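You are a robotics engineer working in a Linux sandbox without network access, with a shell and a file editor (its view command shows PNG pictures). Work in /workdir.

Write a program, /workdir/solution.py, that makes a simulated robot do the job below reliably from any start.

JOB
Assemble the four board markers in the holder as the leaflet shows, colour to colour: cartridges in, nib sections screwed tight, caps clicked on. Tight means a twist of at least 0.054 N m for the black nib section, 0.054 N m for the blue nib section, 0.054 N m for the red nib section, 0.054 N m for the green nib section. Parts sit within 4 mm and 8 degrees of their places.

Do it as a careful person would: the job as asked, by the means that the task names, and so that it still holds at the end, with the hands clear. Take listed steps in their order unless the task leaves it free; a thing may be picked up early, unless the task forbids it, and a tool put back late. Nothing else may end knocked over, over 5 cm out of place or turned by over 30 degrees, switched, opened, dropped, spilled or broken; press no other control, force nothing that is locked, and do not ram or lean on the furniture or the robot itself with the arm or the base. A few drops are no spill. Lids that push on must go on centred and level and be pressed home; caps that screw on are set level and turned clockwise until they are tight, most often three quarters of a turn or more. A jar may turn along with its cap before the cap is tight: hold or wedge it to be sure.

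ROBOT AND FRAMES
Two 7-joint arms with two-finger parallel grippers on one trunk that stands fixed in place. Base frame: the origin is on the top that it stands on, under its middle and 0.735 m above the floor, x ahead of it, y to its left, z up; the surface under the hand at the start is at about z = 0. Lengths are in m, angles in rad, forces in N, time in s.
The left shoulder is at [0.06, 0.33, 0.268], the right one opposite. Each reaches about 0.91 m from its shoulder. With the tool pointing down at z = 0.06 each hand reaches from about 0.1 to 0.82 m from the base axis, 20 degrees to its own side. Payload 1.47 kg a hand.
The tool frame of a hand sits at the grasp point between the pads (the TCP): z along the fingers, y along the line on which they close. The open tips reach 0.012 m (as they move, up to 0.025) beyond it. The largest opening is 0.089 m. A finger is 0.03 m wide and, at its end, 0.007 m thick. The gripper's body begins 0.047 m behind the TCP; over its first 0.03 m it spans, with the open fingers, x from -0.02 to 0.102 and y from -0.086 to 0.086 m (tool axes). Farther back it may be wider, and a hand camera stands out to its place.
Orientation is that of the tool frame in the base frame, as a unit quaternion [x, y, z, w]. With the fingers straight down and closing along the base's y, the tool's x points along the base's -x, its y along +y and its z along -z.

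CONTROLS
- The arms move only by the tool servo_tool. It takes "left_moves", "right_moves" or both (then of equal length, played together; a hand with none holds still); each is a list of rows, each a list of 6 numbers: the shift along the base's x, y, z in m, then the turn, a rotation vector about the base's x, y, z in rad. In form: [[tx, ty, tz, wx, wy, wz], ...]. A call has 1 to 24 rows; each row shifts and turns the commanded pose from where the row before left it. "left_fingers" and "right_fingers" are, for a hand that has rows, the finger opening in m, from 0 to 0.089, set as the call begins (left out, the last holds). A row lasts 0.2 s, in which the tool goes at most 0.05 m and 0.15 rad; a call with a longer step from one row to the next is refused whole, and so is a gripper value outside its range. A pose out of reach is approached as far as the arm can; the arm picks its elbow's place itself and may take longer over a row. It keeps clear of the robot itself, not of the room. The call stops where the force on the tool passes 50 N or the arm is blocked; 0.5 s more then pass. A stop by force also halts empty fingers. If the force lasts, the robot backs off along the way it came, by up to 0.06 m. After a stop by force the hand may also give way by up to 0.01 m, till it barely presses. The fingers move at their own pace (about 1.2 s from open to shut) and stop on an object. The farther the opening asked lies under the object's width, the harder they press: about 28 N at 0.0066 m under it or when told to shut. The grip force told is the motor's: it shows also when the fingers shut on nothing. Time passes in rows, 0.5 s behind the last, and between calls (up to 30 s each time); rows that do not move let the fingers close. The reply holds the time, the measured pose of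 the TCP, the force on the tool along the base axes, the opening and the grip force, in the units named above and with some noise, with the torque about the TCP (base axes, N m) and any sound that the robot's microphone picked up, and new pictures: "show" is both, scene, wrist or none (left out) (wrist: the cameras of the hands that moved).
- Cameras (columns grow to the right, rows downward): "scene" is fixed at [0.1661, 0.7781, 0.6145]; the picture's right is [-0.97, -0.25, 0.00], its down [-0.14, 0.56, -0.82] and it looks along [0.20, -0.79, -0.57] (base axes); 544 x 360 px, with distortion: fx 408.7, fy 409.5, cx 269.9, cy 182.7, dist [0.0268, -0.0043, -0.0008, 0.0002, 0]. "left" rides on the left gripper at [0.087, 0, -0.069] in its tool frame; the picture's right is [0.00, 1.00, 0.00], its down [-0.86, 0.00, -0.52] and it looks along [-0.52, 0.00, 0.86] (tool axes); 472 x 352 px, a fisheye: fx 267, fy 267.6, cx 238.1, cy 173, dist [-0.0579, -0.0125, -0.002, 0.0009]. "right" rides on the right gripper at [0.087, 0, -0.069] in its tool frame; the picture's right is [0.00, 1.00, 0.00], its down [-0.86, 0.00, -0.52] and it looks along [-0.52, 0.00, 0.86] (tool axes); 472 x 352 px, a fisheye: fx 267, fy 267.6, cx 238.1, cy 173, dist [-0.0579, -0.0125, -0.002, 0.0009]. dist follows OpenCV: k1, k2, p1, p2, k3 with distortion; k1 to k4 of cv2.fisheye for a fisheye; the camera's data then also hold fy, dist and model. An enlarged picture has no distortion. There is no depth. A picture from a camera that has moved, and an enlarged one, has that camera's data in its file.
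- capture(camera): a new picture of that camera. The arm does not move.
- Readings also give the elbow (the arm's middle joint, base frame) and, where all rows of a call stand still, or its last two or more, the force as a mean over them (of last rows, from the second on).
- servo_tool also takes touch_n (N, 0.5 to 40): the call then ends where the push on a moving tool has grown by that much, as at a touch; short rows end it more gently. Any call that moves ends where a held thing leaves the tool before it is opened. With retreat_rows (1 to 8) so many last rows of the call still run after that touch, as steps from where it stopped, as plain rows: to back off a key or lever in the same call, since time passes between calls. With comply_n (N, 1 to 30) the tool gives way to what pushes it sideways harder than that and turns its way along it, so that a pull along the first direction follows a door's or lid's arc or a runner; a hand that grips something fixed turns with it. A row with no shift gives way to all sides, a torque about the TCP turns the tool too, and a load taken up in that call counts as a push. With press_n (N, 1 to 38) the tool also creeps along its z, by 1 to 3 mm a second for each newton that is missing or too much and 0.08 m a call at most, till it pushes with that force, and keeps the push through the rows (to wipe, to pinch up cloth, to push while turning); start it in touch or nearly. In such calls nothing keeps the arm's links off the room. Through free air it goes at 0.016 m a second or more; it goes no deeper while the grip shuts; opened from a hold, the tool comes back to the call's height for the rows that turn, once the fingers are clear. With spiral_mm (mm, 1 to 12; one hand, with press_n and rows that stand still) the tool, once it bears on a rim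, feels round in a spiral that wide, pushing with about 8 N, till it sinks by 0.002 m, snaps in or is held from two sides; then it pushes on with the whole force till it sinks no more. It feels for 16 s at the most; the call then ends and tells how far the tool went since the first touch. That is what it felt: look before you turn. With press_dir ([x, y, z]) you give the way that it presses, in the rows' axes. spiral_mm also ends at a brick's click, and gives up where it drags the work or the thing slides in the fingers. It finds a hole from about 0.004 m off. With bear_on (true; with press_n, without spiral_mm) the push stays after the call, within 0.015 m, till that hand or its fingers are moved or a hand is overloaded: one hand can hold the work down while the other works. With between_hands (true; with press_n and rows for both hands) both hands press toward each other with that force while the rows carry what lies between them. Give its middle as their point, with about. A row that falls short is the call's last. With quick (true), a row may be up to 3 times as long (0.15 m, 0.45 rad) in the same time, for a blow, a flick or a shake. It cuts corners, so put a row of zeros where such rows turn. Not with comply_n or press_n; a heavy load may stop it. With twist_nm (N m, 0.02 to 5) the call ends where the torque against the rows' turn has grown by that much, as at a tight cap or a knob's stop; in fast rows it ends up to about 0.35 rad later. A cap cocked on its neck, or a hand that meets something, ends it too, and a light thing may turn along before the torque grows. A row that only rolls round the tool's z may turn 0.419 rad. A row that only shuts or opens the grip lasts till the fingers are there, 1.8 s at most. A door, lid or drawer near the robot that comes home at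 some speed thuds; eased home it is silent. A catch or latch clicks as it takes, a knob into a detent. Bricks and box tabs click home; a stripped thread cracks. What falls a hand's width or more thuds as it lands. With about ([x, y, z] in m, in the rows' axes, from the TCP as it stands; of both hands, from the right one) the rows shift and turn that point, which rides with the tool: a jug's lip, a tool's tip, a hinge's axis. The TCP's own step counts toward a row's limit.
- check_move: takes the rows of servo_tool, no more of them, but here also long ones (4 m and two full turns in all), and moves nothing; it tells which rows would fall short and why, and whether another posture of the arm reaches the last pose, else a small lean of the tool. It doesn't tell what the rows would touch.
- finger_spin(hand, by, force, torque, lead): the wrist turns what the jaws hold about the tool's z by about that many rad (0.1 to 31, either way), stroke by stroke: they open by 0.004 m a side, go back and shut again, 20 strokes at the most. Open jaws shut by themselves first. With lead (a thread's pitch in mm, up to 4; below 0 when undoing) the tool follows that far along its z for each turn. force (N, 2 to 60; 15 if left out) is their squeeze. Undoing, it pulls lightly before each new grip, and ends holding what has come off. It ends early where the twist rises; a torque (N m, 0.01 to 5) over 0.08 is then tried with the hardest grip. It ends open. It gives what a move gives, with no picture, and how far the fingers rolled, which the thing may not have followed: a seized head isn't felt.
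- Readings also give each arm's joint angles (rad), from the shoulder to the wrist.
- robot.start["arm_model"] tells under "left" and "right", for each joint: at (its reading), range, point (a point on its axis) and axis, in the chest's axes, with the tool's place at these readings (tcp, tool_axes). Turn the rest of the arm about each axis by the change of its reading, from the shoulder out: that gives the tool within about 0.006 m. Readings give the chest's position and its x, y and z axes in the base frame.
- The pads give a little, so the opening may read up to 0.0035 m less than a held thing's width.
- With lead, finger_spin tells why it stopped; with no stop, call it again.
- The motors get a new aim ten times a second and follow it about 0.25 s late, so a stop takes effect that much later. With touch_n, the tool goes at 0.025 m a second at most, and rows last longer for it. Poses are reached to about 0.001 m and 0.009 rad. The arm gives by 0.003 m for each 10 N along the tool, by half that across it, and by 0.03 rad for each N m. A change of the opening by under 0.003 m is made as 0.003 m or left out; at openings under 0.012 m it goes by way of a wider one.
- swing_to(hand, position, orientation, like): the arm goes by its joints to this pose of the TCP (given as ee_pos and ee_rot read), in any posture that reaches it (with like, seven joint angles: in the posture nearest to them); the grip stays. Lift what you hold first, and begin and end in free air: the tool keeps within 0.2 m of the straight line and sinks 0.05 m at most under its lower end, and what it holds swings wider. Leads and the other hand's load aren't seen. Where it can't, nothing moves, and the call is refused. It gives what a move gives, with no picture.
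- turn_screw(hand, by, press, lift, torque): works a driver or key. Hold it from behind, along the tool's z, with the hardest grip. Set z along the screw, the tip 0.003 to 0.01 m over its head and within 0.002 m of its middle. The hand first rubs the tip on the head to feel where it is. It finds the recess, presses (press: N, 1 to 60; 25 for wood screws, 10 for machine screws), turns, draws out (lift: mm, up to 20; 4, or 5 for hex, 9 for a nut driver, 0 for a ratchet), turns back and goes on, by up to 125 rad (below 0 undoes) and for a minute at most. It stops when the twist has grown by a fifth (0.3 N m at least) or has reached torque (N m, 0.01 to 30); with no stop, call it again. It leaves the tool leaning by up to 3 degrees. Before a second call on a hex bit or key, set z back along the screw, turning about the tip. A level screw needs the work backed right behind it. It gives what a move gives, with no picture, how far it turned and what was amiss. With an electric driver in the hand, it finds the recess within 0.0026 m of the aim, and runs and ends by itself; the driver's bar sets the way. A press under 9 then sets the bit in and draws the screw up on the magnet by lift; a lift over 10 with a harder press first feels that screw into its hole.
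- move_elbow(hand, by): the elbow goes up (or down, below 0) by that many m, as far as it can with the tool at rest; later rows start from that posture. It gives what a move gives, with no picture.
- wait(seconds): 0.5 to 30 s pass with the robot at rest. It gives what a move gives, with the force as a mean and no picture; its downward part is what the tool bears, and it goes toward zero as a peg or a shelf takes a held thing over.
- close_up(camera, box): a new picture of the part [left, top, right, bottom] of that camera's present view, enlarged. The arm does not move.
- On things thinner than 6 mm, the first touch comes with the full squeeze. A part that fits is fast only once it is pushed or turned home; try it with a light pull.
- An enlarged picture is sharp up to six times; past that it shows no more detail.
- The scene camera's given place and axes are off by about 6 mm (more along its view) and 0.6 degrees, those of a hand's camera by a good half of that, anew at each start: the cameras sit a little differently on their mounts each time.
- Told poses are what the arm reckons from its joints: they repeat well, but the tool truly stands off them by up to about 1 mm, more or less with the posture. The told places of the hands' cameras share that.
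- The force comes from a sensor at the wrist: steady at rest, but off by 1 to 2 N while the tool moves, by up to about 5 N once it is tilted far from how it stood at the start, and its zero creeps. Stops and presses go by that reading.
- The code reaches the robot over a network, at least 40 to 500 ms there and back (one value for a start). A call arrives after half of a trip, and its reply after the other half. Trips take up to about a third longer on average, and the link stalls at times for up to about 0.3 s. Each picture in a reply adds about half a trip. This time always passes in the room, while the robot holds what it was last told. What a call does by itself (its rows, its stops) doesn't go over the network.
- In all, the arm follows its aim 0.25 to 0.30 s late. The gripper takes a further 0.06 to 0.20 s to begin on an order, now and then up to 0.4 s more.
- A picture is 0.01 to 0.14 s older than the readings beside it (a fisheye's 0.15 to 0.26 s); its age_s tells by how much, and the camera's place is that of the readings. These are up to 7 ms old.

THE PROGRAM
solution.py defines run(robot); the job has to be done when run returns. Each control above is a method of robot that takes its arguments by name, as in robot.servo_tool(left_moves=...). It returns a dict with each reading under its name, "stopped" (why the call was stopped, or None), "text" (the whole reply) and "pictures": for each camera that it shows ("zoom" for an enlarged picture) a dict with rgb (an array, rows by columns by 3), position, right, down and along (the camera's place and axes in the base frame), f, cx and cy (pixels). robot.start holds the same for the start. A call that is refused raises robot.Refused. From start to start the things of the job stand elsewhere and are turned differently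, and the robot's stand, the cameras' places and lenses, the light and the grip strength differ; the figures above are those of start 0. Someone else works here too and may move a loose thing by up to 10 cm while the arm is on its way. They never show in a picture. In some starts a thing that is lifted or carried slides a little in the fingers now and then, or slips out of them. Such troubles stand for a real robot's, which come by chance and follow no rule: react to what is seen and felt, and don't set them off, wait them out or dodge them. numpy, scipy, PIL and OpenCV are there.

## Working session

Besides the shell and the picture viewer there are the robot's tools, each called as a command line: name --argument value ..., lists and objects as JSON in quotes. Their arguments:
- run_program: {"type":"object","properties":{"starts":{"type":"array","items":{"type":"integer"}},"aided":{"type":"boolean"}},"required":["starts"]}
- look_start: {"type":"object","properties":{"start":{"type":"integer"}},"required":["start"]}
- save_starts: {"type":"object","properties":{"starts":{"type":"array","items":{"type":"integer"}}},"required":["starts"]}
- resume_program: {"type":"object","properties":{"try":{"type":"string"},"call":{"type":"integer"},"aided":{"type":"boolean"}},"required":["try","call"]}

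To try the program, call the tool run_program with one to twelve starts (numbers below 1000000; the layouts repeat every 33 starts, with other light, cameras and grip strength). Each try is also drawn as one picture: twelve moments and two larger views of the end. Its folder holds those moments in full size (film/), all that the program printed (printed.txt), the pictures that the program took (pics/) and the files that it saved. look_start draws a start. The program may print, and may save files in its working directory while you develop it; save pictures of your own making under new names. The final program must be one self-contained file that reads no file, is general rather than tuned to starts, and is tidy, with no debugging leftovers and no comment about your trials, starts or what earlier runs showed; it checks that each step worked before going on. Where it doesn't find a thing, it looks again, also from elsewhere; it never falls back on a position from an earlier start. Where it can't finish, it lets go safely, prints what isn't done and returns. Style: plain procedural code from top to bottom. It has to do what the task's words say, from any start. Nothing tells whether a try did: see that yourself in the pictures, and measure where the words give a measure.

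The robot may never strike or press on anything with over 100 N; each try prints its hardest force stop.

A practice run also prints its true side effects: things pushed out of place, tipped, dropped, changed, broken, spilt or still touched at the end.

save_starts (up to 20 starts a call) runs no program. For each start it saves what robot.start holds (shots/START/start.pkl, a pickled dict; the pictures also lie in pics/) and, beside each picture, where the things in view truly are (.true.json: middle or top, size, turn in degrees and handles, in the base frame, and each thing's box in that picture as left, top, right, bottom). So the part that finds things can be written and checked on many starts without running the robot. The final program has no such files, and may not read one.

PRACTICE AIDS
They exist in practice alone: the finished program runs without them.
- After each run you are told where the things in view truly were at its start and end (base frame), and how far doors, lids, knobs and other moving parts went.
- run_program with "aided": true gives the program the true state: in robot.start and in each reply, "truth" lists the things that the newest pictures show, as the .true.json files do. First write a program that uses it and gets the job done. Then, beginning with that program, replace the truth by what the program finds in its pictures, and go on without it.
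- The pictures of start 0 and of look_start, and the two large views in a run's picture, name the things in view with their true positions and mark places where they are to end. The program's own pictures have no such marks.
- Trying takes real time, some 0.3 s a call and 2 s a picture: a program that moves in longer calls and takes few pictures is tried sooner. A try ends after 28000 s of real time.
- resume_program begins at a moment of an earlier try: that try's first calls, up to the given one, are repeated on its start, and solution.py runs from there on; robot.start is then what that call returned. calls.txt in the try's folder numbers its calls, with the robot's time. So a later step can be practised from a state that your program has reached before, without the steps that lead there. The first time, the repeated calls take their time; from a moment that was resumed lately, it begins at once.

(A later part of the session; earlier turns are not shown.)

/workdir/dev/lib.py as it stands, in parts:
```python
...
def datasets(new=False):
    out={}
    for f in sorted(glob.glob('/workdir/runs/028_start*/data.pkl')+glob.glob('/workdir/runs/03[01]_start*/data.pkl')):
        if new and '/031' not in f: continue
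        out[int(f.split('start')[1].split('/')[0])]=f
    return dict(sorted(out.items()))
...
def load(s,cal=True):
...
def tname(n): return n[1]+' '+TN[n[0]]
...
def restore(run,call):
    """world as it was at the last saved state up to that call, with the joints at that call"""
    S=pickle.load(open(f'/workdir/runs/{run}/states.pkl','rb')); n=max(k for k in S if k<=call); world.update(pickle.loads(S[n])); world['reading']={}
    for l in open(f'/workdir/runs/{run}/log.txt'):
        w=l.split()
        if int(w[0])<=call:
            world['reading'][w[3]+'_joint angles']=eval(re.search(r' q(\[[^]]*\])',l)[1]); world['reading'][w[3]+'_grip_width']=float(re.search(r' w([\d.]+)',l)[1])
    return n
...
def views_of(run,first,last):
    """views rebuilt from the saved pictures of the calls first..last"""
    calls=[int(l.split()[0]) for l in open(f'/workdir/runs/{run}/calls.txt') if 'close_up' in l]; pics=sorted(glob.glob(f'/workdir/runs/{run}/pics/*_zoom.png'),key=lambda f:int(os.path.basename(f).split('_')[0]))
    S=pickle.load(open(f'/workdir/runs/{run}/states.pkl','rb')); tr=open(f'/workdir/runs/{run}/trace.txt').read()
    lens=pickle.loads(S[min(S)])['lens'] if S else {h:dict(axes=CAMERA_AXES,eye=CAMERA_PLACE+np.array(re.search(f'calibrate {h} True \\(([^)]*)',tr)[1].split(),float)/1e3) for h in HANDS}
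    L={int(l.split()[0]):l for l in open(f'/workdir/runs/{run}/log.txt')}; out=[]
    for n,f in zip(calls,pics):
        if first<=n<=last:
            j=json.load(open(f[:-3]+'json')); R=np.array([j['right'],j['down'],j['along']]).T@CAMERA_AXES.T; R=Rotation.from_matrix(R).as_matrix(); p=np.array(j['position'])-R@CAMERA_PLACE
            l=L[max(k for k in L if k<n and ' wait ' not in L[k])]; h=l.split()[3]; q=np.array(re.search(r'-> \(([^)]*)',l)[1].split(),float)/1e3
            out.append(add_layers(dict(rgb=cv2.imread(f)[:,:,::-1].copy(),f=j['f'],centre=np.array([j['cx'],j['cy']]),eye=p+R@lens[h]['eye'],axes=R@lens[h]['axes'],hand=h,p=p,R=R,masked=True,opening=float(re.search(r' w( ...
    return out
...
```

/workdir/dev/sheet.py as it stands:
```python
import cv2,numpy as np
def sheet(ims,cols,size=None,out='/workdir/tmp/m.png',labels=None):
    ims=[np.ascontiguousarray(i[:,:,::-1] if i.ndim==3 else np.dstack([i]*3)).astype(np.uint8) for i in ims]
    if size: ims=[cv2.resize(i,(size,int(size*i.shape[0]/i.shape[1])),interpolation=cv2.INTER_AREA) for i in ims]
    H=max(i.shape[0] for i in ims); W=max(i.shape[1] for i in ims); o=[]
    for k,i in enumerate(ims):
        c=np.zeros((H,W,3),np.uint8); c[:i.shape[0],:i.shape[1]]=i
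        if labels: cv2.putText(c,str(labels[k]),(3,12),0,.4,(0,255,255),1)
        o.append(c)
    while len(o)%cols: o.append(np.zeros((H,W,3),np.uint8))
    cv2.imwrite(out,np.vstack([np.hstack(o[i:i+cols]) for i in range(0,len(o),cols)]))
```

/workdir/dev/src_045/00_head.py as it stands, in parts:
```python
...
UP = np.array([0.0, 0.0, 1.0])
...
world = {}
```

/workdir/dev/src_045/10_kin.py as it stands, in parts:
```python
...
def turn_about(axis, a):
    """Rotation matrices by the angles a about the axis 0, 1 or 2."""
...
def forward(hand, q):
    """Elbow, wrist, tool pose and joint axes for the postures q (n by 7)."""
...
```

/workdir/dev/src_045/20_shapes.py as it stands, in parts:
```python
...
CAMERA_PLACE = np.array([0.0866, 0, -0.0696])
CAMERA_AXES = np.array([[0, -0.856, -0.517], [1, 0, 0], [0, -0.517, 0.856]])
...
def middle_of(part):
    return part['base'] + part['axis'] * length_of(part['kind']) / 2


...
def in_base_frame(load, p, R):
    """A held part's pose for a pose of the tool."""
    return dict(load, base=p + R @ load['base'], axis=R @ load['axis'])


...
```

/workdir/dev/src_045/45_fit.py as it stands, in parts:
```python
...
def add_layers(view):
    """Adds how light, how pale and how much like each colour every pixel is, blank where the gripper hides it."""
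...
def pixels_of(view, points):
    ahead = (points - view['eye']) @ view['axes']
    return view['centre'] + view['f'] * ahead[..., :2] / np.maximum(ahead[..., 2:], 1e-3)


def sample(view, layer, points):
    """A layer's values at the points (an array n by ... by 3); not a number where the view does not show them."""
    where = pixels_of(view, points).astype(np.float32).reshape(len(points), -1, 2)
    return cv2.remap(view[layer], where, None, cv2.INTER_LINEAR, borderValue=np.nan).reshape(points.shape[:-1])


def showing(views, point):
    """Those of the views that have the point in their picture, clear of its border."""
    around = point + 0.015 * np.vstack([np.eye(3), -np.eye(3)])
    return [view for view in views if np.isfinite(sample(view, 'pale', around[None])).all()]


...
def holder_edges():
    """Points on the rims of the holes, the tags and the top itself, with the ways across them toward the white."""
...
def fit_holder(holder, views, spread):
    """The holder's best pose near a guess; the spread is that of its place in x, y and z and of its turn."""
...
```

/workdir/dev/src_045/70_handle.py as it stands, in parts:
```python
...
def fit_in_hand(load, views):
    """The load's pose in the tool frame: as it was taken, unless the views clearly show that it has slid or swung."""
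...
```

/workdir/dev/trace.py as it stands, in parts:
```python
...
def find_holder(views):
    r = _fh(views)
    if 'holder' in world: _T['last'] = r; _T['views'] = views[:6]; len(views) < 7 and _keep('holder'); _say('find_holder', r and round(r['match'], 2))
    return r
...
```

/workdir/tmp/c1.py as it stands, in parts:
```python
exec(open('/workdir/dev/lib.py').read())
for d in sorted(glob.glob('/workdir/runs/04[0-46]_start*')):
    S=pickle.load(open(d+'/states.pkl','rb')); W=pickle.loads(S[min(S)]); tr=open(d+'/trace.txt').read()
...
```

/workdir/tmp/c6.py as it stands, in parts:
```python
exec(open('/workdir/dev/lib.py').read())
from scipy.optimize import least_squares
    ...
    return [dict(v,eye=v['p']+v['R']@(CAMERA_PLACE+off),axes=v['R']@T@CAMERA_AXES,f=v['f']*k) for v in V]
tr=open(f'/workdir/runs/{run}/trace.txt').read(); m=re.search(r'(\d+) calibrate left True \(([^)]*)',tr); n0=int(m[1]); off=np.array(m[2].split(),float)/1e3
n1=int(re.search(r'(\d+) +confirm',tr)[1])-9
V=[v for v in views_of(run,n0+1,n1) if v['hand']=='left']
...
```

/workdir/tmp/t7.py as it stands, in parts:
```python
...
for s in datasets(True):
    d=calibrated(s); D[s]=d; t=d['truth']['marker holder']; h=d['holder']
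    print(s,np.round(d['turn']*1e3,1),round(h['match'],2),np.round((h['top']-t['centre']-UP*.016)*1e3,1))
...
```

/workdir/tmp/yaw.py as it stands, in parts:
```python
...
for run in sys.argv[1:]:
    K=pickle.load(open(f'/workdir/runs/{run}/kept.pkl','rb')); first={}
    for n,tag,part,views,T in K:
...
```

```bash
cd /workdir && export OMP_NUM_THREADS=1 OPENBLAS_NUM_THREADS=1 && grep -n "_keep('top\|_keep(" dev/trace.py | cut -c1-40 && cat > tmp/b1.py <<'E'
# cache holder sightings of the left survey views of traced runs
exec(open('/workdir/dev/lib.py').read())
def relens(V,off): return [dict(v,eye=v['p']+v['R']@(CAMERA_PLACE+off),axes=v['R']@CAMERA_AXES) for v in V]
runs=[os.path.basename(d) for d in sorted(glob.glob('/workdir/runs/04[0-46]_start*')+glob.glob('/workdir/runs/03[58]_start*'))][int(sys.argv[1])::2]
for run in runs:
  try:
    S=pickle.load(open(f'/workdir/runs/{run}/states.pkl','rb')); restore(run,min(S))
    tr=open(f'/workdir/runs/{run}/trace.txt').read(); m=re.search(r'(\d+) calibrate left True \(([^)]*)',tr); n0=int(m[1]); off=np.array(m[2].split(),float)/1e3
    n1=int(re.search(r'(\d+) +confirm',tr)[1])-9
    L={int(l.split()[0]):l for l in open(f'/workdir/runs/{run}/log.txt')}
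    def qof(n):
        l=L[max(k for k in L if k<n and ' wait ' not in L[k])]; return np.array(eval(re.search(r' q(\[[^]]*\])',l)[1]))
    V=relens([v for v in views_of(run,n0+1,n1) if v['hand']=='left'],off)
    old=world.pop('holder'); lens=world['lens']['left']
    h=find_holder(V[:18]) or find_holder(V)
    obs=[]
    for v in showing(V,h['top']):
        g=fit_holder(fit_holder(h,[v],(.004,.004,.004,.02)),[v],(.001,.001,.003,.005))
        E=holder_edges()[0]; P=E@g['axes'].T+g['top']
        obs.append(dict({k:v[k] for k in('p','R','f','centre','n','eye','axes')},q=qof(v['n']),match=g['match'],fit=g,seen=np.isfinite(sample(v,'pale',P[None])[0])))
    K=[]
    for n,tag,part,views,truth in pickle.load(open(f'/workdir/runs/{run}/kept.pkl','rb')):
        if tag=='hand' and views[-1]['hand']=='left' and 'marker holder' in truth and tname((part['kind'],part['colour'])) in truth:
            v=views[-1]; vs=[add_layers(w) for w in views]; world['lens']['left']=lens
            K.append(dict(n=n,part=fit_in_hand(part,vs),p=v['p'],R=v['R'],q=qof(n),true=np.array(truth[tname((part['kind'],part['colour']))]['centre']),holder=np.array(truth['marker holder']['centre'])))
    pickle.dump(dict(h=h,old=old,lens=lens,off=off,obs=obs,K=K),open(f'/tmp/bun_{run}.pkl','wb'))
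    print(run,len(obs),np.round([o['match'] for o in obs],2),len(K),flush=True)
  except Exception as e: print(run,'ERR',repr(e),flush=True)
E
(timeout 570 python3 tmp/b1.py 0 > tmp/b1_0.txt &  timeout 570 python3 tmp/b1.py 1 > tmp/b1_1.txt; wait); cat tmp/b1_?.txt | sort | cut -c1-130 | awk 'NR%4==0 || /ERR/'; ls /tmp/bun_* | wc -l
```

```text
58:def _keep(tag): _T.setdefault('kept',
67:_wrap('see_again', after=lambda r, h,
75:    _T['last'] = l; _T['views'] = v; 
79:_wrap('fit_target', after=lambda r, n
81:_wrap('look_down_on', after=lambda r,
88:    if 'holder' in world: _T['last'] 
035_start16 7 [0.81 0.89 0.94 0.94 0.94 0.97 0.96] 18
035_start3 10 [0.93 0.92 0.93 0.95 0.89 0.91 0.81 0.93 0.95 0.96] 12
035_start9 9 [0.93 0.91 0.87 0.87 0.87 0.88 0.96 0.95 0.95] 15
038_start13 ERR TypeError("'NoneType' object is not iterable")
038_start14 7 [0.86 0.94 0.93 0.9  0.95 0.94 0.92] 8
038_start22 10 [0.95 0.95 0.89 0.86 0.88 0.88 0.86 0.94 0.97 0.96] 15
038_start6 11 [0.92 0.89 0.91 0.84 0.89 0.9  0.91 0.89 0.94 0.96 0.95] 16
040_start16 8 [0.81 0.91 0.89 0.94 0.94 0.94 0.97 0.96] 12
040_start28 9 [0.91 0.77 0.88 0.91 0.93 0.91 0.94 0.94 0.93] 14
040_start9 9 [0.93 0.91 0.87 0.89 0.89 0.85 0.96 0.95 0.95] 4
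041_start32 10 [0.93 0.92 0.84 0.85 0.86 0.89 0.88 0.91 0.96 0.94] 15
041_start55 10 [0.94 0.94 0.9  0.84 0.87 0.87 0.83 0.95 0.97 0.95] 15
041_start9 9 [0.93 0.91 0.87 0.88 0.89 0.85 0.96 0.95 0.95] 12
042_start40 10 [0.88 0.92 0.85 0.89 0.88 0.91 0.89 0.95 0.94 0.96] 14
042_start49 7 [0.89 0.87 0.91 0.92 0.94 0.96 0.95] 12
042_start76 10 [0.85 0.87 0.85 0.85 0.89 0.91 0.86 0.95 0.96 0.94] 15
043_start1003 9 [0.93 0.95 0.89 0.91 0.89 0.85 0.95 0.94 0.95] 16
043_start1007 10 [0.94 0.94 0.89 0.85 0.88 0.87 0.84 0.96 0.96 0.95] 27
043_start1011 10 [0.94 0.93 0.88 0.84 0.87 0.87 0.85 0.94 0.96 0.94] 15
044_start72 10 [0.88 0.87 0.81 0.85 0.85 0.88 0.85 0.94 0.92 0.91] 16
044_start91 8 [0.66 0.91 0.9  0.92 0.83 0.94 0.94 0.93] 15
044_start95 8 [0.94 0.94 0.93 0.88 0.88 0.95 0.97 0.95] 15
84
```

```bash
cd /workdir && export OMP_NUM_THREADS=1 OPENBLAS_NUM_THREADS=1 && cat > tmp/b2.py <<'E'
exec(open('/workdir/dev/lib.py').read())
from scipy.optimize import least_squares
D={f[9:-4]:pickle.load(open(f,'rb')) for f in sorted(glob.glob('/tmp/bun_*.pkl'))}
E=holder_edges()[0]
def corr(p,R,q,dq):
    f=forward('left',[q,q+dq]); return p+f['p'][1]-f['p'][0], f['R'][1]@f['R'][0].T@R
def solve(d,sq,sa,st=.006,sf=1e-9):
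    eye0=CAMERA_PLACE+d['off']; h=d['h']
    obs=[o for o in d['obs'] if o['match']>.6]
    U=[pixels_of(o,E[o['seen']]@o['fit']['axes'].T+o['fit']['top']) for o in obs]
    spread=np.r_[[st]*3,sa,1e-9,[sq]*5,1e-9,[.05]*3,.1,sf]
    def unpack(x):
        y=x*spread; T=Rotation.from_rotvec(y[:3]).as_matrix()
        return T@eye0*(1+y[3]/.11),T@CAMERA_AXES,y[4:11],h['top']+y[11:14],turn_about(2,y[14])@h['axes'],y[15]
    def res(x):
        eye,axes,dq,top,A,k=unpack(x); out=[]
        for o,u in zip(obs,U):
            p,R=corr(o['p'],o['R'],o['q'],dq)
            w=dict(o,eye=p+R@eye,axes=R@axes,f=o['f']*(1+k))
            out.append((pixels_of(w,E[o['seen']]@A.T+top)-u).ravel()/o['f']/.0005/np.sqrt(len(E)/2))
        return np.concatenate(out+[x])
    r=least_squares(res,np.zeros(16),method='lm'); n=len(r.fun)-16
    return unpack(r.x),np.sqrt((r.fun[:n]**2).mean()*len(E)/2)*.5,r.x*spread
def net(d,dq,top):
    e=[]
    for k in d['K']:
        if np.linalg.norm(k['holder']-d['K'][0]['holder'])>.002 or np.linalg.norm((k['holder']-top)[:2])>.01: continue
        p,R=corr(k['p'],k['R'],k['q'],dq)
        e.append((middle_of(in_base_frame(k['part'],p,R))-top)-(k['true']-k['holder']-UP*.016))
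    return np.array(e)*1e3
if __name__=='__main__':
    cfg={'noq':(1e-9,1e-9),'q1':(.001,1e-9),'q3':(.003,1e-9),'q3a':(.003,.001),'q3a3':(.003,.003),'q10a':(.01,.001),'q3f':(.003,1e-9,.006,.005),'q3af':(.003,.001,.006,.005)}
    T=[]
    for run,d in D.items():
        e=net(d,np.zeros(7),d['old']['top'])
        if len(e)<4: continue
        sc=lambda e:[np.median(np.linalg.norm(e[:,:2],axis=1)),np.median(e[:,2])]
        row=[sc(e)+[0]]
        for c in cfg.values():
            (eye,axes,dq,top,A,k),rms,y=solve(d,*c); row.append(sc(net(d,dq,top))+[rms])
            if c==cfg['q3a']: Y=y
        T.append(row); row=np.array(row)
        if row[1,2]>.9 or row[:,0].max()>1.7: print(run,'xy',row[:,0].round(1),'rms',row[1:,2].round(1),'dq',(Y[5:10]*1e3).round(1),'a',(Y[3]*1e3).round(1))
    T=np.array(T); print(len(T),['old']+list(cfg)); print('xy mean',T[:,:,0].mean(0).round(2),'p90',np.percentile(T[:,:,0],90,0).round(2)); print('z mean',T[:,:,1].mean(0).round(2),'sd',T[:,:,1].std(0).round(2)); print('rms',np.median(T[:,:,2],0).round(2))
E
time python3 tmp/b2.py
```

```text
035_start5 xy [0.7 1.1 1.1 1.1 1.1 1.1 1.1 1.2 1.1] rms [1.  0.5 0.5 0.4 0.4 0.4 0.4 0.4] dq [-0.4 -3.  -1.7 -1.1  0.6] a 0.7
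035_start9 xy [0.6 0.7 1.  0.9 0.8 0.8 0.9 0.8 0.8] rms [1.1 0.9 0.8 0.6 0.6 0.6 0.6 0.6] dq [ 2.2 -1.2 -1.1  0.2 -0.5] a 1.3
038_start10 xy [0.8 1.5 0.9 0.9 0.9 0.9 0.9 0.9 0.8] rms [1.3 0.5 0.5 0.4 0.4 0.4 0.4 0.3] dq [-4.4 -0.6  4.2  2.7 -1.7] a 0.3
038_start20 xy [0.9 1.  1.1 1.2 1.2 1.2 1.3 1.1 1. ] rms [1.1 0.8 0.7 0.6 0.6 0.6 0.5 0.4] dq [ 4.3  0.8 -2.2 -1.4 -0. ] a 1.1
040_start13 xy [1.  2.2 2.1 2.1 2.1 2.1 2.1 2.1 2.1] rms [0.7 0.4 0.4 0.4 0.4 0.4 0.4 0.4] dq [ 0.1 -1.7  0.3 -0.5 -0.6] a 0.5
040_start28 xy [1.5 2.9 2.9 2.8 2.8 2.8 2.8 2.8 2.8] rms [0.6 0.5 0.4 0.4 0.4 0.4 0.4 0.4] dq [ 3.  -0.4 -1.2 -0.7  0.4] a 0.3
040_start29 xy [2.  1.2 1.  1.  1.1 1.1 1.  1.  1. ] rms [1.2 0.6 0.5 0.4 0.4 0.4 0.4 0.4] dq [1.8 2.  0.1 0.3 3.1] a 1.0
040_start30 xy [0.8 1.1 1.  1.1 1.  1.  1.1 1.  1. ] rms [1.  0.7 0.6 0.5 0.5 0.5 0.4 0.4] dq [ 3.1  2.8 -2.3  0.9 -0.3] a 1.1
041_start43 xy [1.1 1.2 1.  1.  1.2 1.2 1.2 1.  0.9] rms [1.5 1.3 1.3 0.7 0.7 0.7 0.5 0.5] dq [ 1.5  1.8 -1.8  0.   0.6] a 2.6
041_start9 xy [0.7 0.7 0.7 0.6 0.7 0.7 0.7 0.7 0.7] rms [0.9 0.8 0.8 0.5 0.5 0.5 0.5 0.5] dq [-0.4 -1.1  1.   0.5 -0.6] a 1.3
042_start36 xy [1.2 1.  1.1 1.  1.1 1.1 1.1 1.1 1. ] rms [0.9 0.6 0.6 0.4 0.4 0.4 0.3 0.3] dq [-1.4  0.4 -0.3  0.7 -1.2] a 1.1
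043_start1002 xy [1.4 1.5 1.3 1.4 1.4 1.4 1.4 1.4 1.4] rms [0.9 0.3 0.3 0.3 0.3 0.3 0.3 0.3] dq [ 1.7  0.9  0.1 -1.6 -2. ] a 0.1
043_start1005 xy [1.6 2.4 2.1 2.1 2.  2.  2.1 2.  2.1] rms [0.7 0.5 0.4 0.4 0.4 0.4 0.4 0.4] dq [ 1.7 -1.1 -1.   0.3  0.9] a 0.2
043_start1006 xy [1.8 2.5 1.9 1.9 1.8 1.8 1.8 1.6 1.6] rms [0.8 0.6 0.5 0.4 0.4 0.4 0.3 0.3] dq [-1.   1.4  2.5 -0.1  0.5] a 0.9
043_start1008 xy [0.7 0.7 0.6 0.6 0.6 0.6 0.6 0.6 0.6] rms [1.  0.2 0.2 0.2 0.2 0.2 0.2 0.2] dq [-0.5  0.2  1.3  1.4 -0.1] a 0.3
043_start1010 xy [1.8 1.9 0.5 0.5 0.5 0.5 0.5 0.4 0.4] rms [2.1 0.6 0.5 0.5 0.5 0.5 0.5 0.5] dq [ 1.8 -0.9 -2.1 -5.9  3.6] a 0.6
044_start66 xy [0.9 1.  1.  1.1 1.2 1.2 1.2 1.  1.1] rms [1.6 1.5 1.4 0.4 0.4 0.4 0.5 0.4] dq [-1.7 -1.4 -2.1 -0.5  1.7] a 3.2
044_start88 xy [0.7 0.6 1.1 1.1 1.1 1.1 1.1 1.1 1. ] rms [1.2 0.4 0.4 0.4 0.4 0.4 0.4 0.3] dq [-1.3 -4.1  1.5 -2.5  0.5] a 0.2
046_start109 xy [2.2 3.3 1.4 1.3 1.3 1.3 1.3 1.2 1.2] rms [3.2 0.7 0.6 0.5 0.5 0.5 0.5 0.5] dq [-1.5 -8.3  2.5  5.  -4.3] a 0.7
82 ['old', 'noq', 'q1', 'q3', 'q3a', 'q3a3', 'q10a', 'q3f', 'q3af']
xy mean [0.86 1.18 1.13 1.13 1.14 1.14 1.15 1.12 1.12] p90 [1.36 1.52 1.44 1.45 1.46 1.47 1.44 1.44 1.45]
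z mean [-0.07 -0.9  -0.84 -0.85 -1.02 -1.03 -1.02 -1.18 -1.2 ] sd [0.8  0.77 0.44 0.46 0.41 0.41 0.41 0.42 0.41]
rms [0.   0.72 0.47 0.46 0.41 0.4  0.4  0.37 0.36]
real	0m42.595s
user	0m41.631s
sys	0m0.134s
```

```bash
cd /workdir && export OMP_NUM_THREADS=1 OPENBLAS_NUM_THREADS=1 && sed -n 25,34p runs/046_start109/calls.txt | cut -c1-300; python3 - <<'E'
exec(open('/workdir/dev/lib.py').read())
d=pickle.load(open(datasets()[1],'rb')); print(d.keys(), d['views'][0].keys())
# online vs json poses in kept views
run='046_start109'; K=pickle.load(open(f'/workdir/runs/{run}/kept.pkl','rb')); V=views_of(run,0,1700)
for n,tag,part,views,truth in K[:60:4]:
    w=views[-1]; v=min(V,key=lambda v:np.linalg.norm(v['p']-w['p'])+np.abs(v['R']-w['R']).sum()*.1)
    print(n,tag,v['n'],((v['p']-w['p'])*1e3).round(1),((v['p']-w['p'])@w['R']*1e3).round(1),(Rotation.from_matrix(w['R'].T@v['R']).as_rotvec()*1e3).round(1),'up in tool',w['R'][2].round(2))
E
```

```text
25 39.6 s swing_to
26 40.9 s wait
27 41.2 s close_up
28 43.3 s swing_to
29 44.6 s wait
30 44.9 s close_up
31 47.1 s swing_to
32 49.1 s swing_to
33 50.5 s wait
34 50.7 s close_up
dict_keys(['views', 'near', 'fingers', 'truth', 'lens']) dict_keys(['rgb', 'eye', 'f', 'axes', 'centre', 'hand', 'p', 'R', 'opening', 'posture'])
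380 see 379 [0.3 0.9 0.3] [ 0.7  0.6 -0.5] [-1.3  1.7 -0.3] up in tool [-0.26 -0.01 -0.97]
439 see 438 [-0.1  0.7  0.7] [-0.7  0.1 -0.7] [ 2.6 -1.  -0.5] up in tool [-0. -0. -1.]
475 hand 474 [0.3 0.9 0.8] [-0.9 -0.  -0.8] [ 0.7  0.4 -0.1] up in tool [ 0. -0. -1.]
507 target 506 [0.1 0.4 0.8] [-0.4  0.2 -0.8] [-0.2 -0.5 -0.3] up in tool [-0.  0. -1.]
541 holder 540 [0.1 0.7 0.8] [-0.7  0.  -0.7] [ 0.1 -1.9 -0.9] up in tool [-0.13 -0.27 -0.95]
590 holder 589 [0.  0.9 0.7] [-0.9 -0.5 -0.5] [ 0.3 -0.2 -0.4] up in tool [-0.2   0.   -0.98]
628 see 627 [-0.2  0.5  0.9] [-0.3  0.5 -0.9] [ 0.3 -0.4 -0.4] up in tool [-0.01 -0.   -1.  ]
667 hand 666 [0.4 0.7 1. ] [-0.7  0.4 -1. ] [-0.9  0.   1. ] up in tool [ 0. -0. -1.]
712 hand 711 [-0.1  0.8  0.8] [-0.4  0.6 -0.8] [ 0.4 -1.1  1.1] up in tool [-0.  0. -1.]
730 target 729 [-0.1  1.   0.8] [-0.6  0.7 -0.8] [ 1.  -1.8  0.5] up in tool [ 0.  0. -1.]
803 hand 802 [0.3 0.6 0.6] [ 0.1 -0.6 -0.6] [2.  0.3 0.5] up in tool [-0.  0. -1.]
881 hand 880 [0.1 0.3 0.9] [-0.7 -0.1 -0.5] [0.  1.4 0.5] up in tool [-0.97 -0.   -0.26]
1019 see 1018 [0.1 0.8 0.8] [ 0.1 -0.6 -0.9] [ 1.  -0.7  1.4] up in tool [ 0.62  0.01 -0.79]
1163 top 1162 [0.  1.  0.8] [ 0.5 -0.9 -0.8] [ 0.8  1.7 -1. ] up in tool [-0.01 -0.   -1.  ]
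1268 see 1267 [0.1 0.7 0.5] [ 0.8 -0.4 -0.2] [ 1.   0.6 -1.4] up in tool [ 0.41 -0.   -0.91]
```

```bash
cd /workdir && export OMP_NUM_THREADS=1 OPENBLAS_NUM_THREADS=1 && cat > tmp/b3.py <<'E'
__name__='x'
exec(open('/workdir/tmp/b2.py').read())
for s in datasets(True):
    d=load(s); V=[v for v in d['all'] if v['hand']=='left']; world.pop('holder',None); h=find_holder(d['views'])
    obs=[]
    for v in showing(V,h['top']):
        if 'posture' not in v: continue
        g=fit_holder(fit_holder(h,[v],(.004,.004,.004,.02)),[v],(.001,.001,.003,.005)); P=E@g['axes'].T+g['top']
        obs.append(dict({k:v[k] for k in('p','R','f','centre','eye','axes','told')},q=np.array(v['posture']),match=g['match'],fit=g,seen=np.isfinite(sample(v,'pale',P[None])[0])))
    def J(o):
        R=Rotation.from_matrix(o['told'][1]@CAMERA_AXES.T).as_matrix(); return o['told'][0]-R@CAMERA_PLACE,R
    dp=np.array([J(o)[0]-o['p'] for o in obs])*1e3; dr=np.array([Rotation.from_matrix(o['R'].T@J(o)[1]).as_rotvec() for o in obs])*1e3
    tr=[t for t in (d['truth'].values() if isinstance(d['truth'],dict) else d['truth']) if t['name']=='marker holder'][0]
    print(s,len(obs),'dp',dp.mean(0).round(1),dp.std(0).round(2),'dr',dr.mean(0).round(1),dr.std(0).round(2))
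    for name,O in (('tool',obs),('jsonR',[dict(o,R=J(o)[1]) for o in obs]),('json',[dict(o,p=J(o)[0],R=J(o)[1]) for o in obs])):
        out=[]
        for c in ((1e-9,.001),(.003,.001)):
            (eye,axes,dq,top,A,k),rms,y=solve(dict(h=h,off=d['off']['left'],obs=O),*c); out+=['rms %.2f'%rms,((top-tr['centre']-UP*.016)*1e3).round(1)]
        print('    ',name,*out,(dq[1:6]*1e3).round(1))
E
time python3 tmp/b3.py
```

```text
1 8 dp [ 0.3 -0.8  1. ] [0.12 0.13 0.15] dr [-0.2 -0.7 -0. ] [1.73 1.08 1.16]
     tool rms 0.59 [-0.   0.2  0.9] rms 0.44 [ 0.6 -0.3  0.9] [ 0.5 -0.4 -2.2  0.3  0.6]
     jsonR rms 0.36 [-0.4  0.4  0.2] rms 0.32 [-0.4  0.3 -0.1] [-0.7  0.3  1.2 -0.2 -1.2]
     json rms 0.39 [-0.1 -0.4  1.4] rms 0.31 [-0.2 -0.6  0.9] [-0.3  0.2  1.5  0.2 -1.6]
4 9 dp [-0.7 -0.2  0.8] [0.13 0.17 0.17] dr [ 0.  -0.3 -0.1] [0.42 1.17 0.69]
     tool rms 0.46 [-0.3 -0.2  0.3] rms 0.38 [-0.   0.2  0.4] [-0.3 -0.8  0.2 -0.7 -0. ]
     jsonR rms 0.38 [-0.6 -0.2  0.2] rms 0.37 [-0.7 -0.3  0.2] [-0.1  0.4  0.1 -0.  -0.1]
     json rms 0.47 [-1.3 -0.4  1. ] rms 0.44 [-1.  -0.5  1. ] [ 0.1 -0.2 -0.6 -0.1 -0. ]
6 10 dp [ 0.8 -0.2  0.9] [0.21 0.15 0.19] dr [ 0.1 -0.5  0.4] [1.41 0.63 0.87]
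     tool rms 0.71 [0.2 0.2 0.4] rms 0.40 [ 0.2  0.5 -0.1] [ 1.1 -1.7  0.4  0.3 -0.4]
     jsonR rms 0.69 [0.3 0.5 0. ] rms 0.26 [-0.4  0.5 -0.2] [-1.5  0.1  3.   0.9 -1.2]
     json rms 0.73 [1.  0.3 1.1] rms 0.38 [0.5 0.5 1.1] [-1.8 -0.6  2.4  0.7 -0.6]
7 8 dp [ 0.7 -0.4  0.9] [0.11 0.18 0.1 ] dr [0.1 0.1 0.6] [1.19 0.73 0.51]
     tool rms 0.74 [-0.3 -0.3  1. ] rms 0.56 [-0.5 -0.2  0.7] [-0.2 -1.3  1.7  0.8 -1.3]
     jsonR rms 0.54 [-0.1 -0.5  0.6] rms 0.35 [-0.1 -0.4  0.2] [ 1.9 -0.8 -0.2  0.6 -0.6]
     json rms 0.53 [ 0.6 -0.9  1.6] rms 0.33 [ 0.7 -1.2  0.9] [ 1.6 -0.5  0.1  0.7 -1.2]
8 9 dp [ 0.8 -0.1  0.6] [0.11 0.19 0.14] dr [-0.5  0.5  0.5] [1.08 1.12 0.64]
     tool rms 0.71 [-0.4  0.2  0.6] rms 0.56 [ 0.2 -0.1  0.3] [-0.7  0.1  0.1 -0.1 -1.1]
     jsonR rms 0.47 [-0.1 -0.1  0.3] rms 0.36 [ 0.2 -0.7  0.4] [-0.6  0.4 -0.8  0.4  0. ]
     json rms 0.58 [ 0.7 -0.2  1.1] rms 0.41 [ 0.6 -1.   0.6] [ 1.1  0.8 -0.8  0.7 -0.4]
10 11 dp [0.3 0.8 0.7] [0.16 0.2  0.11] dr [-0.2 -0.3  0.8] [0.92 0.78 0.72]
     tool rms 1.51 [ 0.4 -0.   0.6] rms 0.49 [-0.4 -0.3  0.6] [-2.2 -0.4  2.7  1.9 -0.8]
     jsonR rms 1.74 [0.4 0.2 0.4] rms 0.39 [-0.3 -0.1  0.3] [-2.1 -1.3  2.2  2.1 -0.7]
     json rms 1.80 [0.6 1.  1.2] rms 0.35 [-0.2  0.5  1. ] [-2.  -0.9  2.3  2.4 -1.1]
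11 10 dp [ 0.7 -0.1  0.7] [0.21 0.16 0.15] dr [-0.5  0.  -0.6] [1.15 0.62 0.72]
     tool rms 0.98 [ 0.   0.1 -0.3] rms 0.80 [ 0.1  0.7 -1.4] [ 2.6 -2.5  0.9 -0.3 -1.8]
     jsonR rms 0.63 [ 0.1 -0.2 -0.2] rms 0.40 [ 0.2  0.3 -1. ] [ 1.7 -1.7  1.1 -0.5 -1.7]
     json rms 0.54 [ 0.5 -0.2  0.7] rms 0.32 [ 0.8 -0.  -0. ] [ 1.5 -0.7  0.7 -0.5 -1.5]
12 9 dp [-0.4  0.4  0.7] [0.11 0.17 0.15] dr [-0.1  0.  -1.2] [0.76 1.23 0.85]
     tool rms 0.68 [0.2 0.2 0.4] rms 0.49 [-0.   0.3 -0.8] [ 2.8 -0.2  0.8  0.2 -1.5]
     jsonR rms 0.54 [ 0.2 -0.   0.3] rms 0.38 [0.1 0.6 0.1] [ 0.7 -0.5  0.5 -0.7  0.1]
     json rms 0.46 [-0.2  0.4  1.2] rms 0.36 [-0.1  0.8  0.6] [ 1.5 -0.3  0.1 -0.8 -0.4]
real	0m27.320s
user	0m26.480s
sys	0m0.575s
```

```bash
cd /workdir && export OMP_NUM_THREADS=1 OPENBLAS_NUM_THREADS=1 && cat > tmp/b4.py <<'E'
__name__='x'
exec(open('/workdir/tmp/b2.py').read())
for run,d in D.items():
    if 'fixed' in d: continue
    calls=[int(l.split()[0]) for l in open(f'/workdir/runs/{run}/calls.txt') if 'close_up' in l]; pics=sorted(glob.glob(f'/workdir/runs/{run}/pics/*_zoom.json'),key=lambda f:int(os.path.basename(f).split('_')[0]))
    dp=[]
    for k in d['K']:
        i=np.searchsorted(calls,k['n'],'right')-1
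        if i>=len(pics): continue
        j=json.load(open(pics[i])); R=Rotation.from_matrix(np.array([j['right'],j['down'],j['along']]).T@CAMERA_AXES.T).as_matrix(); p=np.array(j['position'])-R@CAMERA_PLACE
        if np.linalg.norm(p-k['p'])<.003: dp.append(p-k['p'])
    if not dp: print(run,'none'); os.remove(f'/tmp/bun_{run}.pkl'); continue
    dp=np.median(dp,0)
    for o in d['obs']: o['p']=o['p']-dp
    d['fixed']=dp; pickle.dump(d,open(f'/tmp/bun_{run}.pkl','wb'))
E
python3 tmp/b4.py; python3 tmp/b2.py
```

```text
035_start5 xy [0.7 0.9 0.9 0.9 1.  1.  1.  1.  1. ] rms [1.  0.5 0.5 0.4 0.4 0.4 0.4 0.4] dq [-0.4 -3.  -1.7 -1.1  0.6] a 0.7
035_start9 xy [0.6 0.8 0.8 0.8 0.9 0.9 0.9 0.9 0.9] rms [1.1 0.9 0.8 0.6 0.6 0.6 0.6 0.6] dq [ 2.2 -1.2 -1.1  0.2 -0.5] a 1.3
038_start10 xy [0.8 0.9 0.5 0.6 0.7 0.7 0.7 0.7 0.7] rms [1.3 0.5 0.5 0.4 0.4 0.4 0.4 0.3] dq [-4.4 -0.6  4.2  2.7 -1.7] a 0.3
038_start20 xy [0.9 0.6 0.6 0.7 0.7 0.7 0.7 0.5 0.5] rms [1.1 0.8 0.7 0.6 0.6 0.6 0.5 0.4] dq [ 4.3  0.8 -2.2 -1.4 -0. ] a 1.1
040_start28 xy [1.5 2.4 2.4 2.3 2.3 2.3 2.3 2.3 2.3] rms [0.6 0.5 0.4 0.4 0.4 0.4 0.4 0.4] dq [ 3.  -0.4 -1.2 -0.7  0.4] a 0.3
040_start29 xy [2.  1.7 1.1 0.8 0.9 0.9 0.8 0.9 1. ] rms [1.2 0.6 0.5 0.4 0.4 0.4 0.4 0.4] dq [1.8 2.  0.1 0.3 3.1] a 1.0
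040_start30 xy [0.8 0.8 0.7 0.7 0.7 0.7 0.7 0.8 0.8] rms [1.  0.7 0.6 0.5 0.5 0.5 0.4 0.4] dq [ 3.1  2.8 -2.3  0.9 -0.3] a 1.1
041_start43 xy [1.1 1.9 1.7 1.6 1.8 1.8 1.8 1.6 1.6] rms [1.5 1.3 1.3 0.7 0.7 0.7 0.5 0.5] dq [ 1.5  1.8 -1.8  0.   0.6] a 2.6
041_start9 xy [0.7 0.8 0.7 0.6 0.8 0.8 0.8 0.8 0.8] rms [0.9 0.8 0.8 0.5 0.5 0.5 0.5 0.5] dq [-0.4 -1.1  1.   0.5 -0.6] a 1.3
042_start36 xy [1.2 1.1 0.7 0.7 0.7 0.7 0.7 0.8 0.9] rms [0.9 0.6 0.6 0.4 0.4 0.4 0.3 0.3] dq [-1.4  0.4 -0.3  0.7 -1.2] a 1.1
043_start1002 xy [1.4 1.2 1.1 1.2 1.2 1.2 1.2 1.2 1.2] rms [0.9 0.3 0.3 0.3 0.3 0.3 0.3 0.3] dq [ 1.7  0.9  0.1 -1.6 -2. ] a 0.1
043_start1005 xy [1.6 1.8 1.5 1.5 1.4 1.4 1.5 1.4 1.5] rms [0.7 0.5 0.4 0.4 0.4 0.4 0.4 0.4] dq [ 1.7 -1.1 -1.   0.3  0.9] a 0.2
043_start1006 xy [1.8 1.6 1.2 1.3 1.2 1.2 1.2 1.1 1. ] rms [0.8 0.6 0.5 0.4 0.4 0.4 0.3 0.3] dq [-1.   1.4  2.5 -0.1  0.5] a 0.9
043_start1008 xy [0.7 0.6 0.6 0.6 0.6 0.6 0.6 0.6 0.6] rms [1.  0.2 0.2 0.2 0.2 0.2 0.2 0.2] dq [-0.5  0.2  1.3  1.4 -0.1] a 0.3
043_start1010 xy [1.8 2.1 0.9 0.7 0.6 0.6 0.6 0.6 0.6] rms [2.1 0.6 0.5 0.5 0.5 0.5 0.5 0.5] dq [ 1.8 -0.9 -2.1 -5.9  3.6] a 0.6
044_start66 xy [0.9 1.8 1.7 1.6 1.7 1.7 1.7 1.5 1.6] rms [1.6 1.5 1.4 0.4 0.4 0.4 0.5 0.4] dq [-1.7 -1.4 -2.1 -0.5  1.7] a 3.2
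044_start88 xy [0.7 0.8 0.9 0.9 0.8 0.8 0.8 0.8 0.7] rms [1.2 0.4 0.4 0.4 0.4 0.4 0.4 0.3] dq [-1.3 -4.1  1.5 -2.5  0.5] a 0.2
046_start109 xy [2.2 2.7 1.  1.2 1.2 1.2 1.2 1.2 1.2] rms [3.2 0.7 0.6 0.5 0.5 0.5 0.5 0.5] dq [-1.5 -8.3  2.5  5.  -4.3] a 0.7
82 ['old', 'noq', 'q1', 'q3', 'q3a', 'q3a3', 'q10a', 'q3f', 'q3af']
xy mean [0.86 0.98 0.9  0.91 0.92 0.92 0.92 0.91 0.91] p90 [1.36 1.63 1.31 1.39 1.35 1.35 1.36 1.35 1.42]
z mean [-0.07 -0.15 -0.09 -0.1  -0.27 -0.28 -0.27 -0.43 -0.45] sd [0.8  0.76 0.44 0.47 0.45 0.46 0.46 0.47 0.46]
rms [0.   0.72 0.47 0.46 0.41 0.4  0.4  0.37 0.36]
```

```bash
cd /workdir && export OMP_NUM_THREADS=1 OPENBLAS_NUM_THREADS=1 && sed -i 's|T@eye0\*(1+y\[3\]/.11)|T@(eye0+(eye0-[0,0,.012])*(y[3]/.12+y[15]))|' tmp/b2.py && cat > tmp/b5.py <<'E'
__name__='x'
exec(open('/workdir/tmp/b2.py').read())
for run in ('040_start28','041_start43','044_start66','043_start1005','046_start109'):
    d=D[run]; tr=d['K'][0]['holder']+UP*.016; e=net(d,np.zeros(7),d['old']['top'])
    print(run,'off',(d['off']*1e3).round(1),'fixed',(d['fixed']*1e3).round(1),'old top',((d['old']['top']-tr)*1e3).round(1),'net',e.mean(0).round(1),e.std(0).round(1))
    for c in ((.003,1e-9),(.003,.002),(.003,1e-9,.006,.005)):
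        (eye,axes,dq,top,A,k),rms,y=solve(d,*c); e=net(d,dq,top); print('   rms %.2f'%rms,'top',((top-tr)*1e3).round(1),'net',e.mean(0).round(1),e.std(0).round(1),'turn',(y[:3]*1e3).round(1),'k',(k*1e3).round(1))
R=[]
for run,d in D.items():
    a=solve(d,.003,.003); f=solve(d,.003,1e-9,.006,.008); R.append([a[1],f[1],a[2][3]*1e3,f[2][15]*1e3,np.linalg.norm(d['off'])*1e3,d['off']@CAMERA_AXES[:,2]*1e3,a[2][1]*1e3])
R=np.array(R); print(R.mean(0),R.std(0)); print(np.corrcoef(R.T).round(2))
E
python3 tmp/b5.py
```

```text
040_start28 off [-1.4  0.3 -0.4] fixed [ 0.5 -0.2  0.6] old top [ 0.2 -0.2 -0.2] net [-0.9  0.4  0.1] [0.6 0.8 0.4]
   rms 0.43 top [ 0.7 -1.2 -0.7] net [-1.2  1.5  0.1] [0.6 0.7 0.5] turn [ 0.7 -1.4 -1.4] k 0.0
   rms 0.42 top [ 0.6 -1.  -0.6] net [-1.3  1.5 -0.1] [0.6 0.7 0.5] turn [ 0.5 -2.  -1.3] k 0.0
   rms 0.39 top [ 0.5 -1.  -0.3] net [-1.3  1.5 -0.3] [0.6 0.8 0.5] turn [ 0.6 -2.2 -1.2] k -2.1
041_start43 off [ 2.   2.1 -7. ] fixed [-1.4  0.3 -0.1] old top [ 0.1  0.4 -0.2] net [-0.8 -0.1 -0. ] [0.8 0.5 0.3]
   rms 1.29 top [ 1.6  0.1 -0.1] net [-1.4 -0.3 -0. ] [0.7 0.5 0.5] turn [ 1.1  3.9 -3.3] k 0.0
   rms 0.65 top [0.6 0.2 1.2] net [-1.4 -0.5 -1.3] [0.8 0.5 0.3] turn [ 1.7 -2.7 -3.7] k 0.0
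   rms 0.49 top [ 0.6 -0.4  1.4] net [-1.3 -0.2 -1.6] [0.7 0.5 0.4] turn [ 1.8  0.4 -4.2] k -11.6
044_start66 off [ 4.5 -0.  -5.4] fixed [-0.4 -0.6 -1.1] old top [-0.2 -0.1  0. ] net [ 0.3 -0.6 -0.2] [0.7 1.2 0.4]
   rms 1.43 top [ 1.7  1.7 -1.2] net [-1.1 -1.2 -1.5] [0.5 1.1 0.5] turn [-4.5  0.7  9.1] k 0.0
   rms 0.39 top [1.6 1.1 3.6] net [-0.5 -1.9 -2.1] [0.8 1.2 0.5] turn [-3.8 -6.1  8.9] k 0.0
   rms 0.62 top [1.3 0.2 2.6] net [-0.5 -1.3 -2.5] [0.7 1.  0.4] turn [-3.5 -1.7  8. ] k -14.7
043_start1005 off [1.2 1.5 1.2] fixed [0.6 0.3 0.6] old top [1.4 0.3 0.6] net [-1.1 -0.4 -0.8] [0.6 0.5 0.5]
   rms 0.44 top [1.6 0.3 0.3] net [-1.  -0.1 -0.7] [0.6 0.5 0.5] turn [ 3.7 -3.1  1.5] k 0.0
   rms 0.44 top [1.5 0.3 0.4] net [-1.  -0.1 -0.8] [0.6 0.5 0.5] turn [ 3.7 -3.5  1.4] k 0.0
   rms 0.44 top [1.6 0.3 0.4] net [-1.  -0.1 -0.7] [0.6 0.5 0.5] turn [ 3.7 -3.2  1.4] k -0.4
046_start109 off [ 3.8 -0.2 -4.8] fixed [-0.   0.7  0.8] old top [1.7 3.  5.5] net [-0.2 -1.3 -5.1] [1.9 1.4 1.6]
   rms 0.61 top [ 2.2  2.1 -0.2] net [ 1.   0.7 -0.1] [2.2 1.3 1.6] turn [  1.7  -1.2 -11.7] k 0.0
   rms 0.52 top [2.  2.1 0.3] net [ 0.9  0.7 -0.3] [2.2 1.3 1.6] turn [  1.8  -2.9 -11.7] k -0.0
   rms 0.48 top [1.9 2.  0.3] net [ 1.   0.8 -0.5] [2.2 1.3 1.6] turn [  2.   -2.2 -11.8] k -3.5
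[ 0.3879  0.3776  0.6943 -3.0973  4.279  -0.2598 -2.4577] [0.1002 0.0976 0.6067 2.4856 1.894  3.9915 3.1517]
[[ 1.    0.89  0.26 -0.34  0.19 -0.07 -0.06]
 [ 0.89  1.    0.31 -0.35  0.15 -0.19 -0.06]
 [ 0.26  0.31  1.   -0.95  0.33 -0.45 -0.27]
 [-0.34 -0.35 -0.95  1.   -0.37  0.43  0.24]
 [ 0.19  0.15  0.33 -0.37  1.   -0.07 -0.24]
 [-0.07 -0.19 -0.45  0.43 -0.07  1.    0.16]
 [-0.06 -0.06 -0.27  0.24 -0.24  0.16  1.  ]]
```

```bash
cd /workdir && export OMP_NUM_THREADS=1 OPENBLAS_NUM_THREADS=1 && cat > tmp/b6.py <<'E'
__name__='x'
exec(open('/workdir/tmp/b2.py').read())
E0=E
def solve(d,sq=1e-9,sa=1e-9,sf=1e-9,ss=1e-9,sd=1e-9,sz=.05,st=.006):
    eye0=CAMERA_PLACE+d['off']; h=d['h']; z=round(d['K'][0]['holder'][2]+.016,3)
    obs=[o for o in d['obs'] if o['match']>.6]
    U=[pixels_of(o,E[o['seen']][::3]@o['fit']['axes'].T+o['fit']['top']) for o in obs]
    spread=np.r_[[st]*3,sa,1e-9,[sq]*5,1e-9,.05,.05,sz,.1,sf,ss,sd]
    def unpack(x):
        y=x*spread; T=Rotation.from_rotvec(y[:3]).as_matrix()
        return T@(eye0+(eye0-[0,0,.012])*(y[3]/.12+y[15])),T@CAMERA_AXES,y[4:11],np.r_[h['top'][:2],z]+y[11:14],turn_about(2,y[14])@h['axes'],y[15]
    def res(x):
        eye,axes,dq,top,A,k=unpack(x); y=x*spread; out=[]
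        for o,u in zip(obs,U):
            p,R=corr(o['p'],o['R'],o['q'],dq)
            w=dict(o,eye=p+R@eye,axes=R@axes,f=o['f']*(1+k))
            a=(pixels_of(w,E[o['seen']][::3]*(1+y[16])@A.T+top)-o['centre'])/o['f']
            a=a*(1+y[17]*np.arctan(np.linalg.norm(a,axis=1,keepdims=True))**2)
            out.append((a-(u-o['centre'])/o['f']).ravel()/.0005/np.sqrt(len(E)/6))
        return np.concatenate(out+[x])
    r=least_squares(res,np.zeros(18),method='lm'); n=len(r.fun)-18
    return unpack(r.x),np.sqrt((r.fun[:n]**2).mean()*len(E)/6)*.5,r.x*spread
cfg={'old':None,'q2':dict(sq=.002),'q2s':dict(sq=.002,ss=.01),'q2z':dict(sq=.002,sz=.0005),'q2sz':dict(sq=.002,ss=.01,sz=.0005),'q2fz':dict(sq=.002,sf=.005,sz=.0005),'q2fsz':dict(sq=.002,sf=.005,ss=.01,sz=.0005),'q2fs':dict(sq=.002,sf=.005,ss=.01),'q2fsd':dict(sq=.002,sf=.005,ss=.01,sd=.01),'q2asz':dict(sq=.002,sa=.002,ss=.01,sz=.0005)}
for name,c in cfg.items():
    T=[];show=[]
    for run,d in D.items():
        if len(net(d,np.zeros(7),d['old']['top']))<6: continue
        if c is None: e=net(d,np.zeros(7),d['old']['top']); rms=0; y=np.zeros(18)
        else: (eye,axes,dq,top,A,k),rms,y=solve(d,**c); e=net(d,dq,top)
        m=np.median(e,0); T.append([np.linalg.norm(m[:2]),np.median(np.linalg.norm((e-m)[:,:2],axis=1)),m[2],rms,y[15]*1e3,y[16]*1e3,y[17]*1e3])
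        if run in('044_start66','041_start43','046_start109'): show.append((m.round(1),round(rms,2),(y[15:]*1e3).round(0)))
    T=np.array(T); print(name.ljust(6),'xy %.2f p90 %.2f within %.2f z %.2f sd %.2f rms %.2f'%(T[:,0].mean(),np.percentile(T[:,0],90),T[:,1].mean(),T[:,2].mean(),T[:,2].std(),T[:,3].mean()),'k,s,d',T[:,4:].mean(0).round(1),T[:,4:].std(0).round(1)); print('      ',*[x for s in show for x in s],flush=True)
E
time python3 tmp/b6.py
```

```text
old    xy 0.49 p90 1.05 within 0.67 z -0.09 sd 0.79 rms 0.00 k,s,d [0. 0. 0.] [0. 0. 0.]
       [-0.9 -0.1  0. ] 0 [0. 0. 0.] [ 0.1 -0.3 -0.1] 0 [0. 0. 0.] [-0.6 -1.6 -5.5] 0 [0. 0. 0.]
q2     xy 0.62 p90 1.16 within 0.67 z -0.08 sd 0.45 rms 0.49 k,s,d [0. 0. 0.] [0. 0. 0.]
       [-1.6 -0.5 -0.1] 1.3 [0. 0. 0.] [-1.  -1.1 -1.5] 1.45 [0. 0. 0.] [ 0.7  0.5 -0.2] 0.62 [-0.  0.  0.]
q2s    xy 0.66 p90 1.15 within 0.68 z -0.25 sd 0.71 rms 0.46 k,s,d [ 0.  -0.9  0. ] [0.  2.2 0. ]
       [-1.5 -0.6 -0.5] 1.3 [-0. -2.  0.] [-1.2 -2.2 -3.9] 0.96 [  0. -13.   0.] [0.7 0.5 0. ] 0.62 [0. 1. 0.]
q2z    xy 0.62 p90 1.17 within 0.67 z -0.09 sd 0.44 rms 0.50 k,s,d [-0.  0.  0.] [0. 0. 0.]
       [-1.6 -0.5 -0.1] 1.3 [0. 0. 0.] [-1.  -1.1 -1.5] 1.46 [0. 0. 0.] [ 0.7  0.5 -0.2] 0.62 [0. 0. 0.]
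q2sz   xy 0.65 p90 1.15 within 0.67 z -0.25 sd 0.66 rms 0.47 k,s,d [ 0.  -0.9  0. ] [0.  2.1 0. ]
       [-1.6 -0.6 -0.4] 1.3 [ 0. -2.  0.] [-1.2 -1.9 -3.7] 0.97 [  0. -12.   0.] [ 0.7  0.5 -0. ] 0.62 [0. 1. 0.]
q2fz   xy 0.62 p90 1.11 within 0.67 z -0.41 sd 0.45 rms 0.39 k,s,d [-2.8  0.   0. ] [2.4 0.  0. ]
       [-1.5 -0.2 -1.5] 0.5 [-11.   0.   0.] [-0.9 -1.  -2.4] 0.67 [-14.   0.   0.] [ 0.7  0.8 -0.6] 0.49 [-3.  0.  0.]
q2fsz  xy 0.63 p90 1.11 within 0.68 z -0.30 sd 0.56 rms 0.37 k,s,d [-2.9  0.5  0. ] [2.3 1.5 0. ]
       [-1.5 -0.1 -1.2] 0.5 [-11.   1.   0.] [-0.9 -1.1 -2.8] 0.66 [-12.  -3.   0.] [ 0.8  0.8 -0.2] 0.48 [-4.  2.  0.]
q2fs   xy 0.63 p90 1.12 within 0.69 z -0.35 sd 0.61 rms 0.37 k,s,d [-3.   0.4  0. ] [2.3 1.6 0. ]
       [-1.5 -0.2 -1.5] 0.49 [-12.   0.   0.] [-0.9 -1.3 -3. ] 0.62 [-12.  -3.   0.] [ 0.8  0.8 -0.2] 0.48 [-4.  2.  0.]
q2fsd  xy 0.64 p90 1.10 within 0.69 z -0.40 sd 0.60 rms 0.35 k,s,d [-2.5  0.4 -2.3] [2.  1.4 3.6]
       [-1.5 -0.3 -1.8] 0.46 [-10.   0.  -7.] [-0.9 -1.3 -3.1] 0.55 [-11.  -2. -13.] [ 0.8  0.8 -0.4] 0.47 [-3.  2. -4.]
q2asz  xy 0.63 p90 1.11 within 0.68 z -0.09 sd 0.52 rms 0.38 k,s,d [0. 1. 0.] [0.  1.4 0. ]
       [-1.7 -0.3 -0.2] 0.6 [0. 4. 0.] [-0.9 -1.3 -2.1] 0.51 [ 0. -1.  0.] [0.8 0.8 0.2] 0.51 [-0.  3.  0.]
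real	0m50.348s
user	0m50.289s
sys	0m0.036s
```

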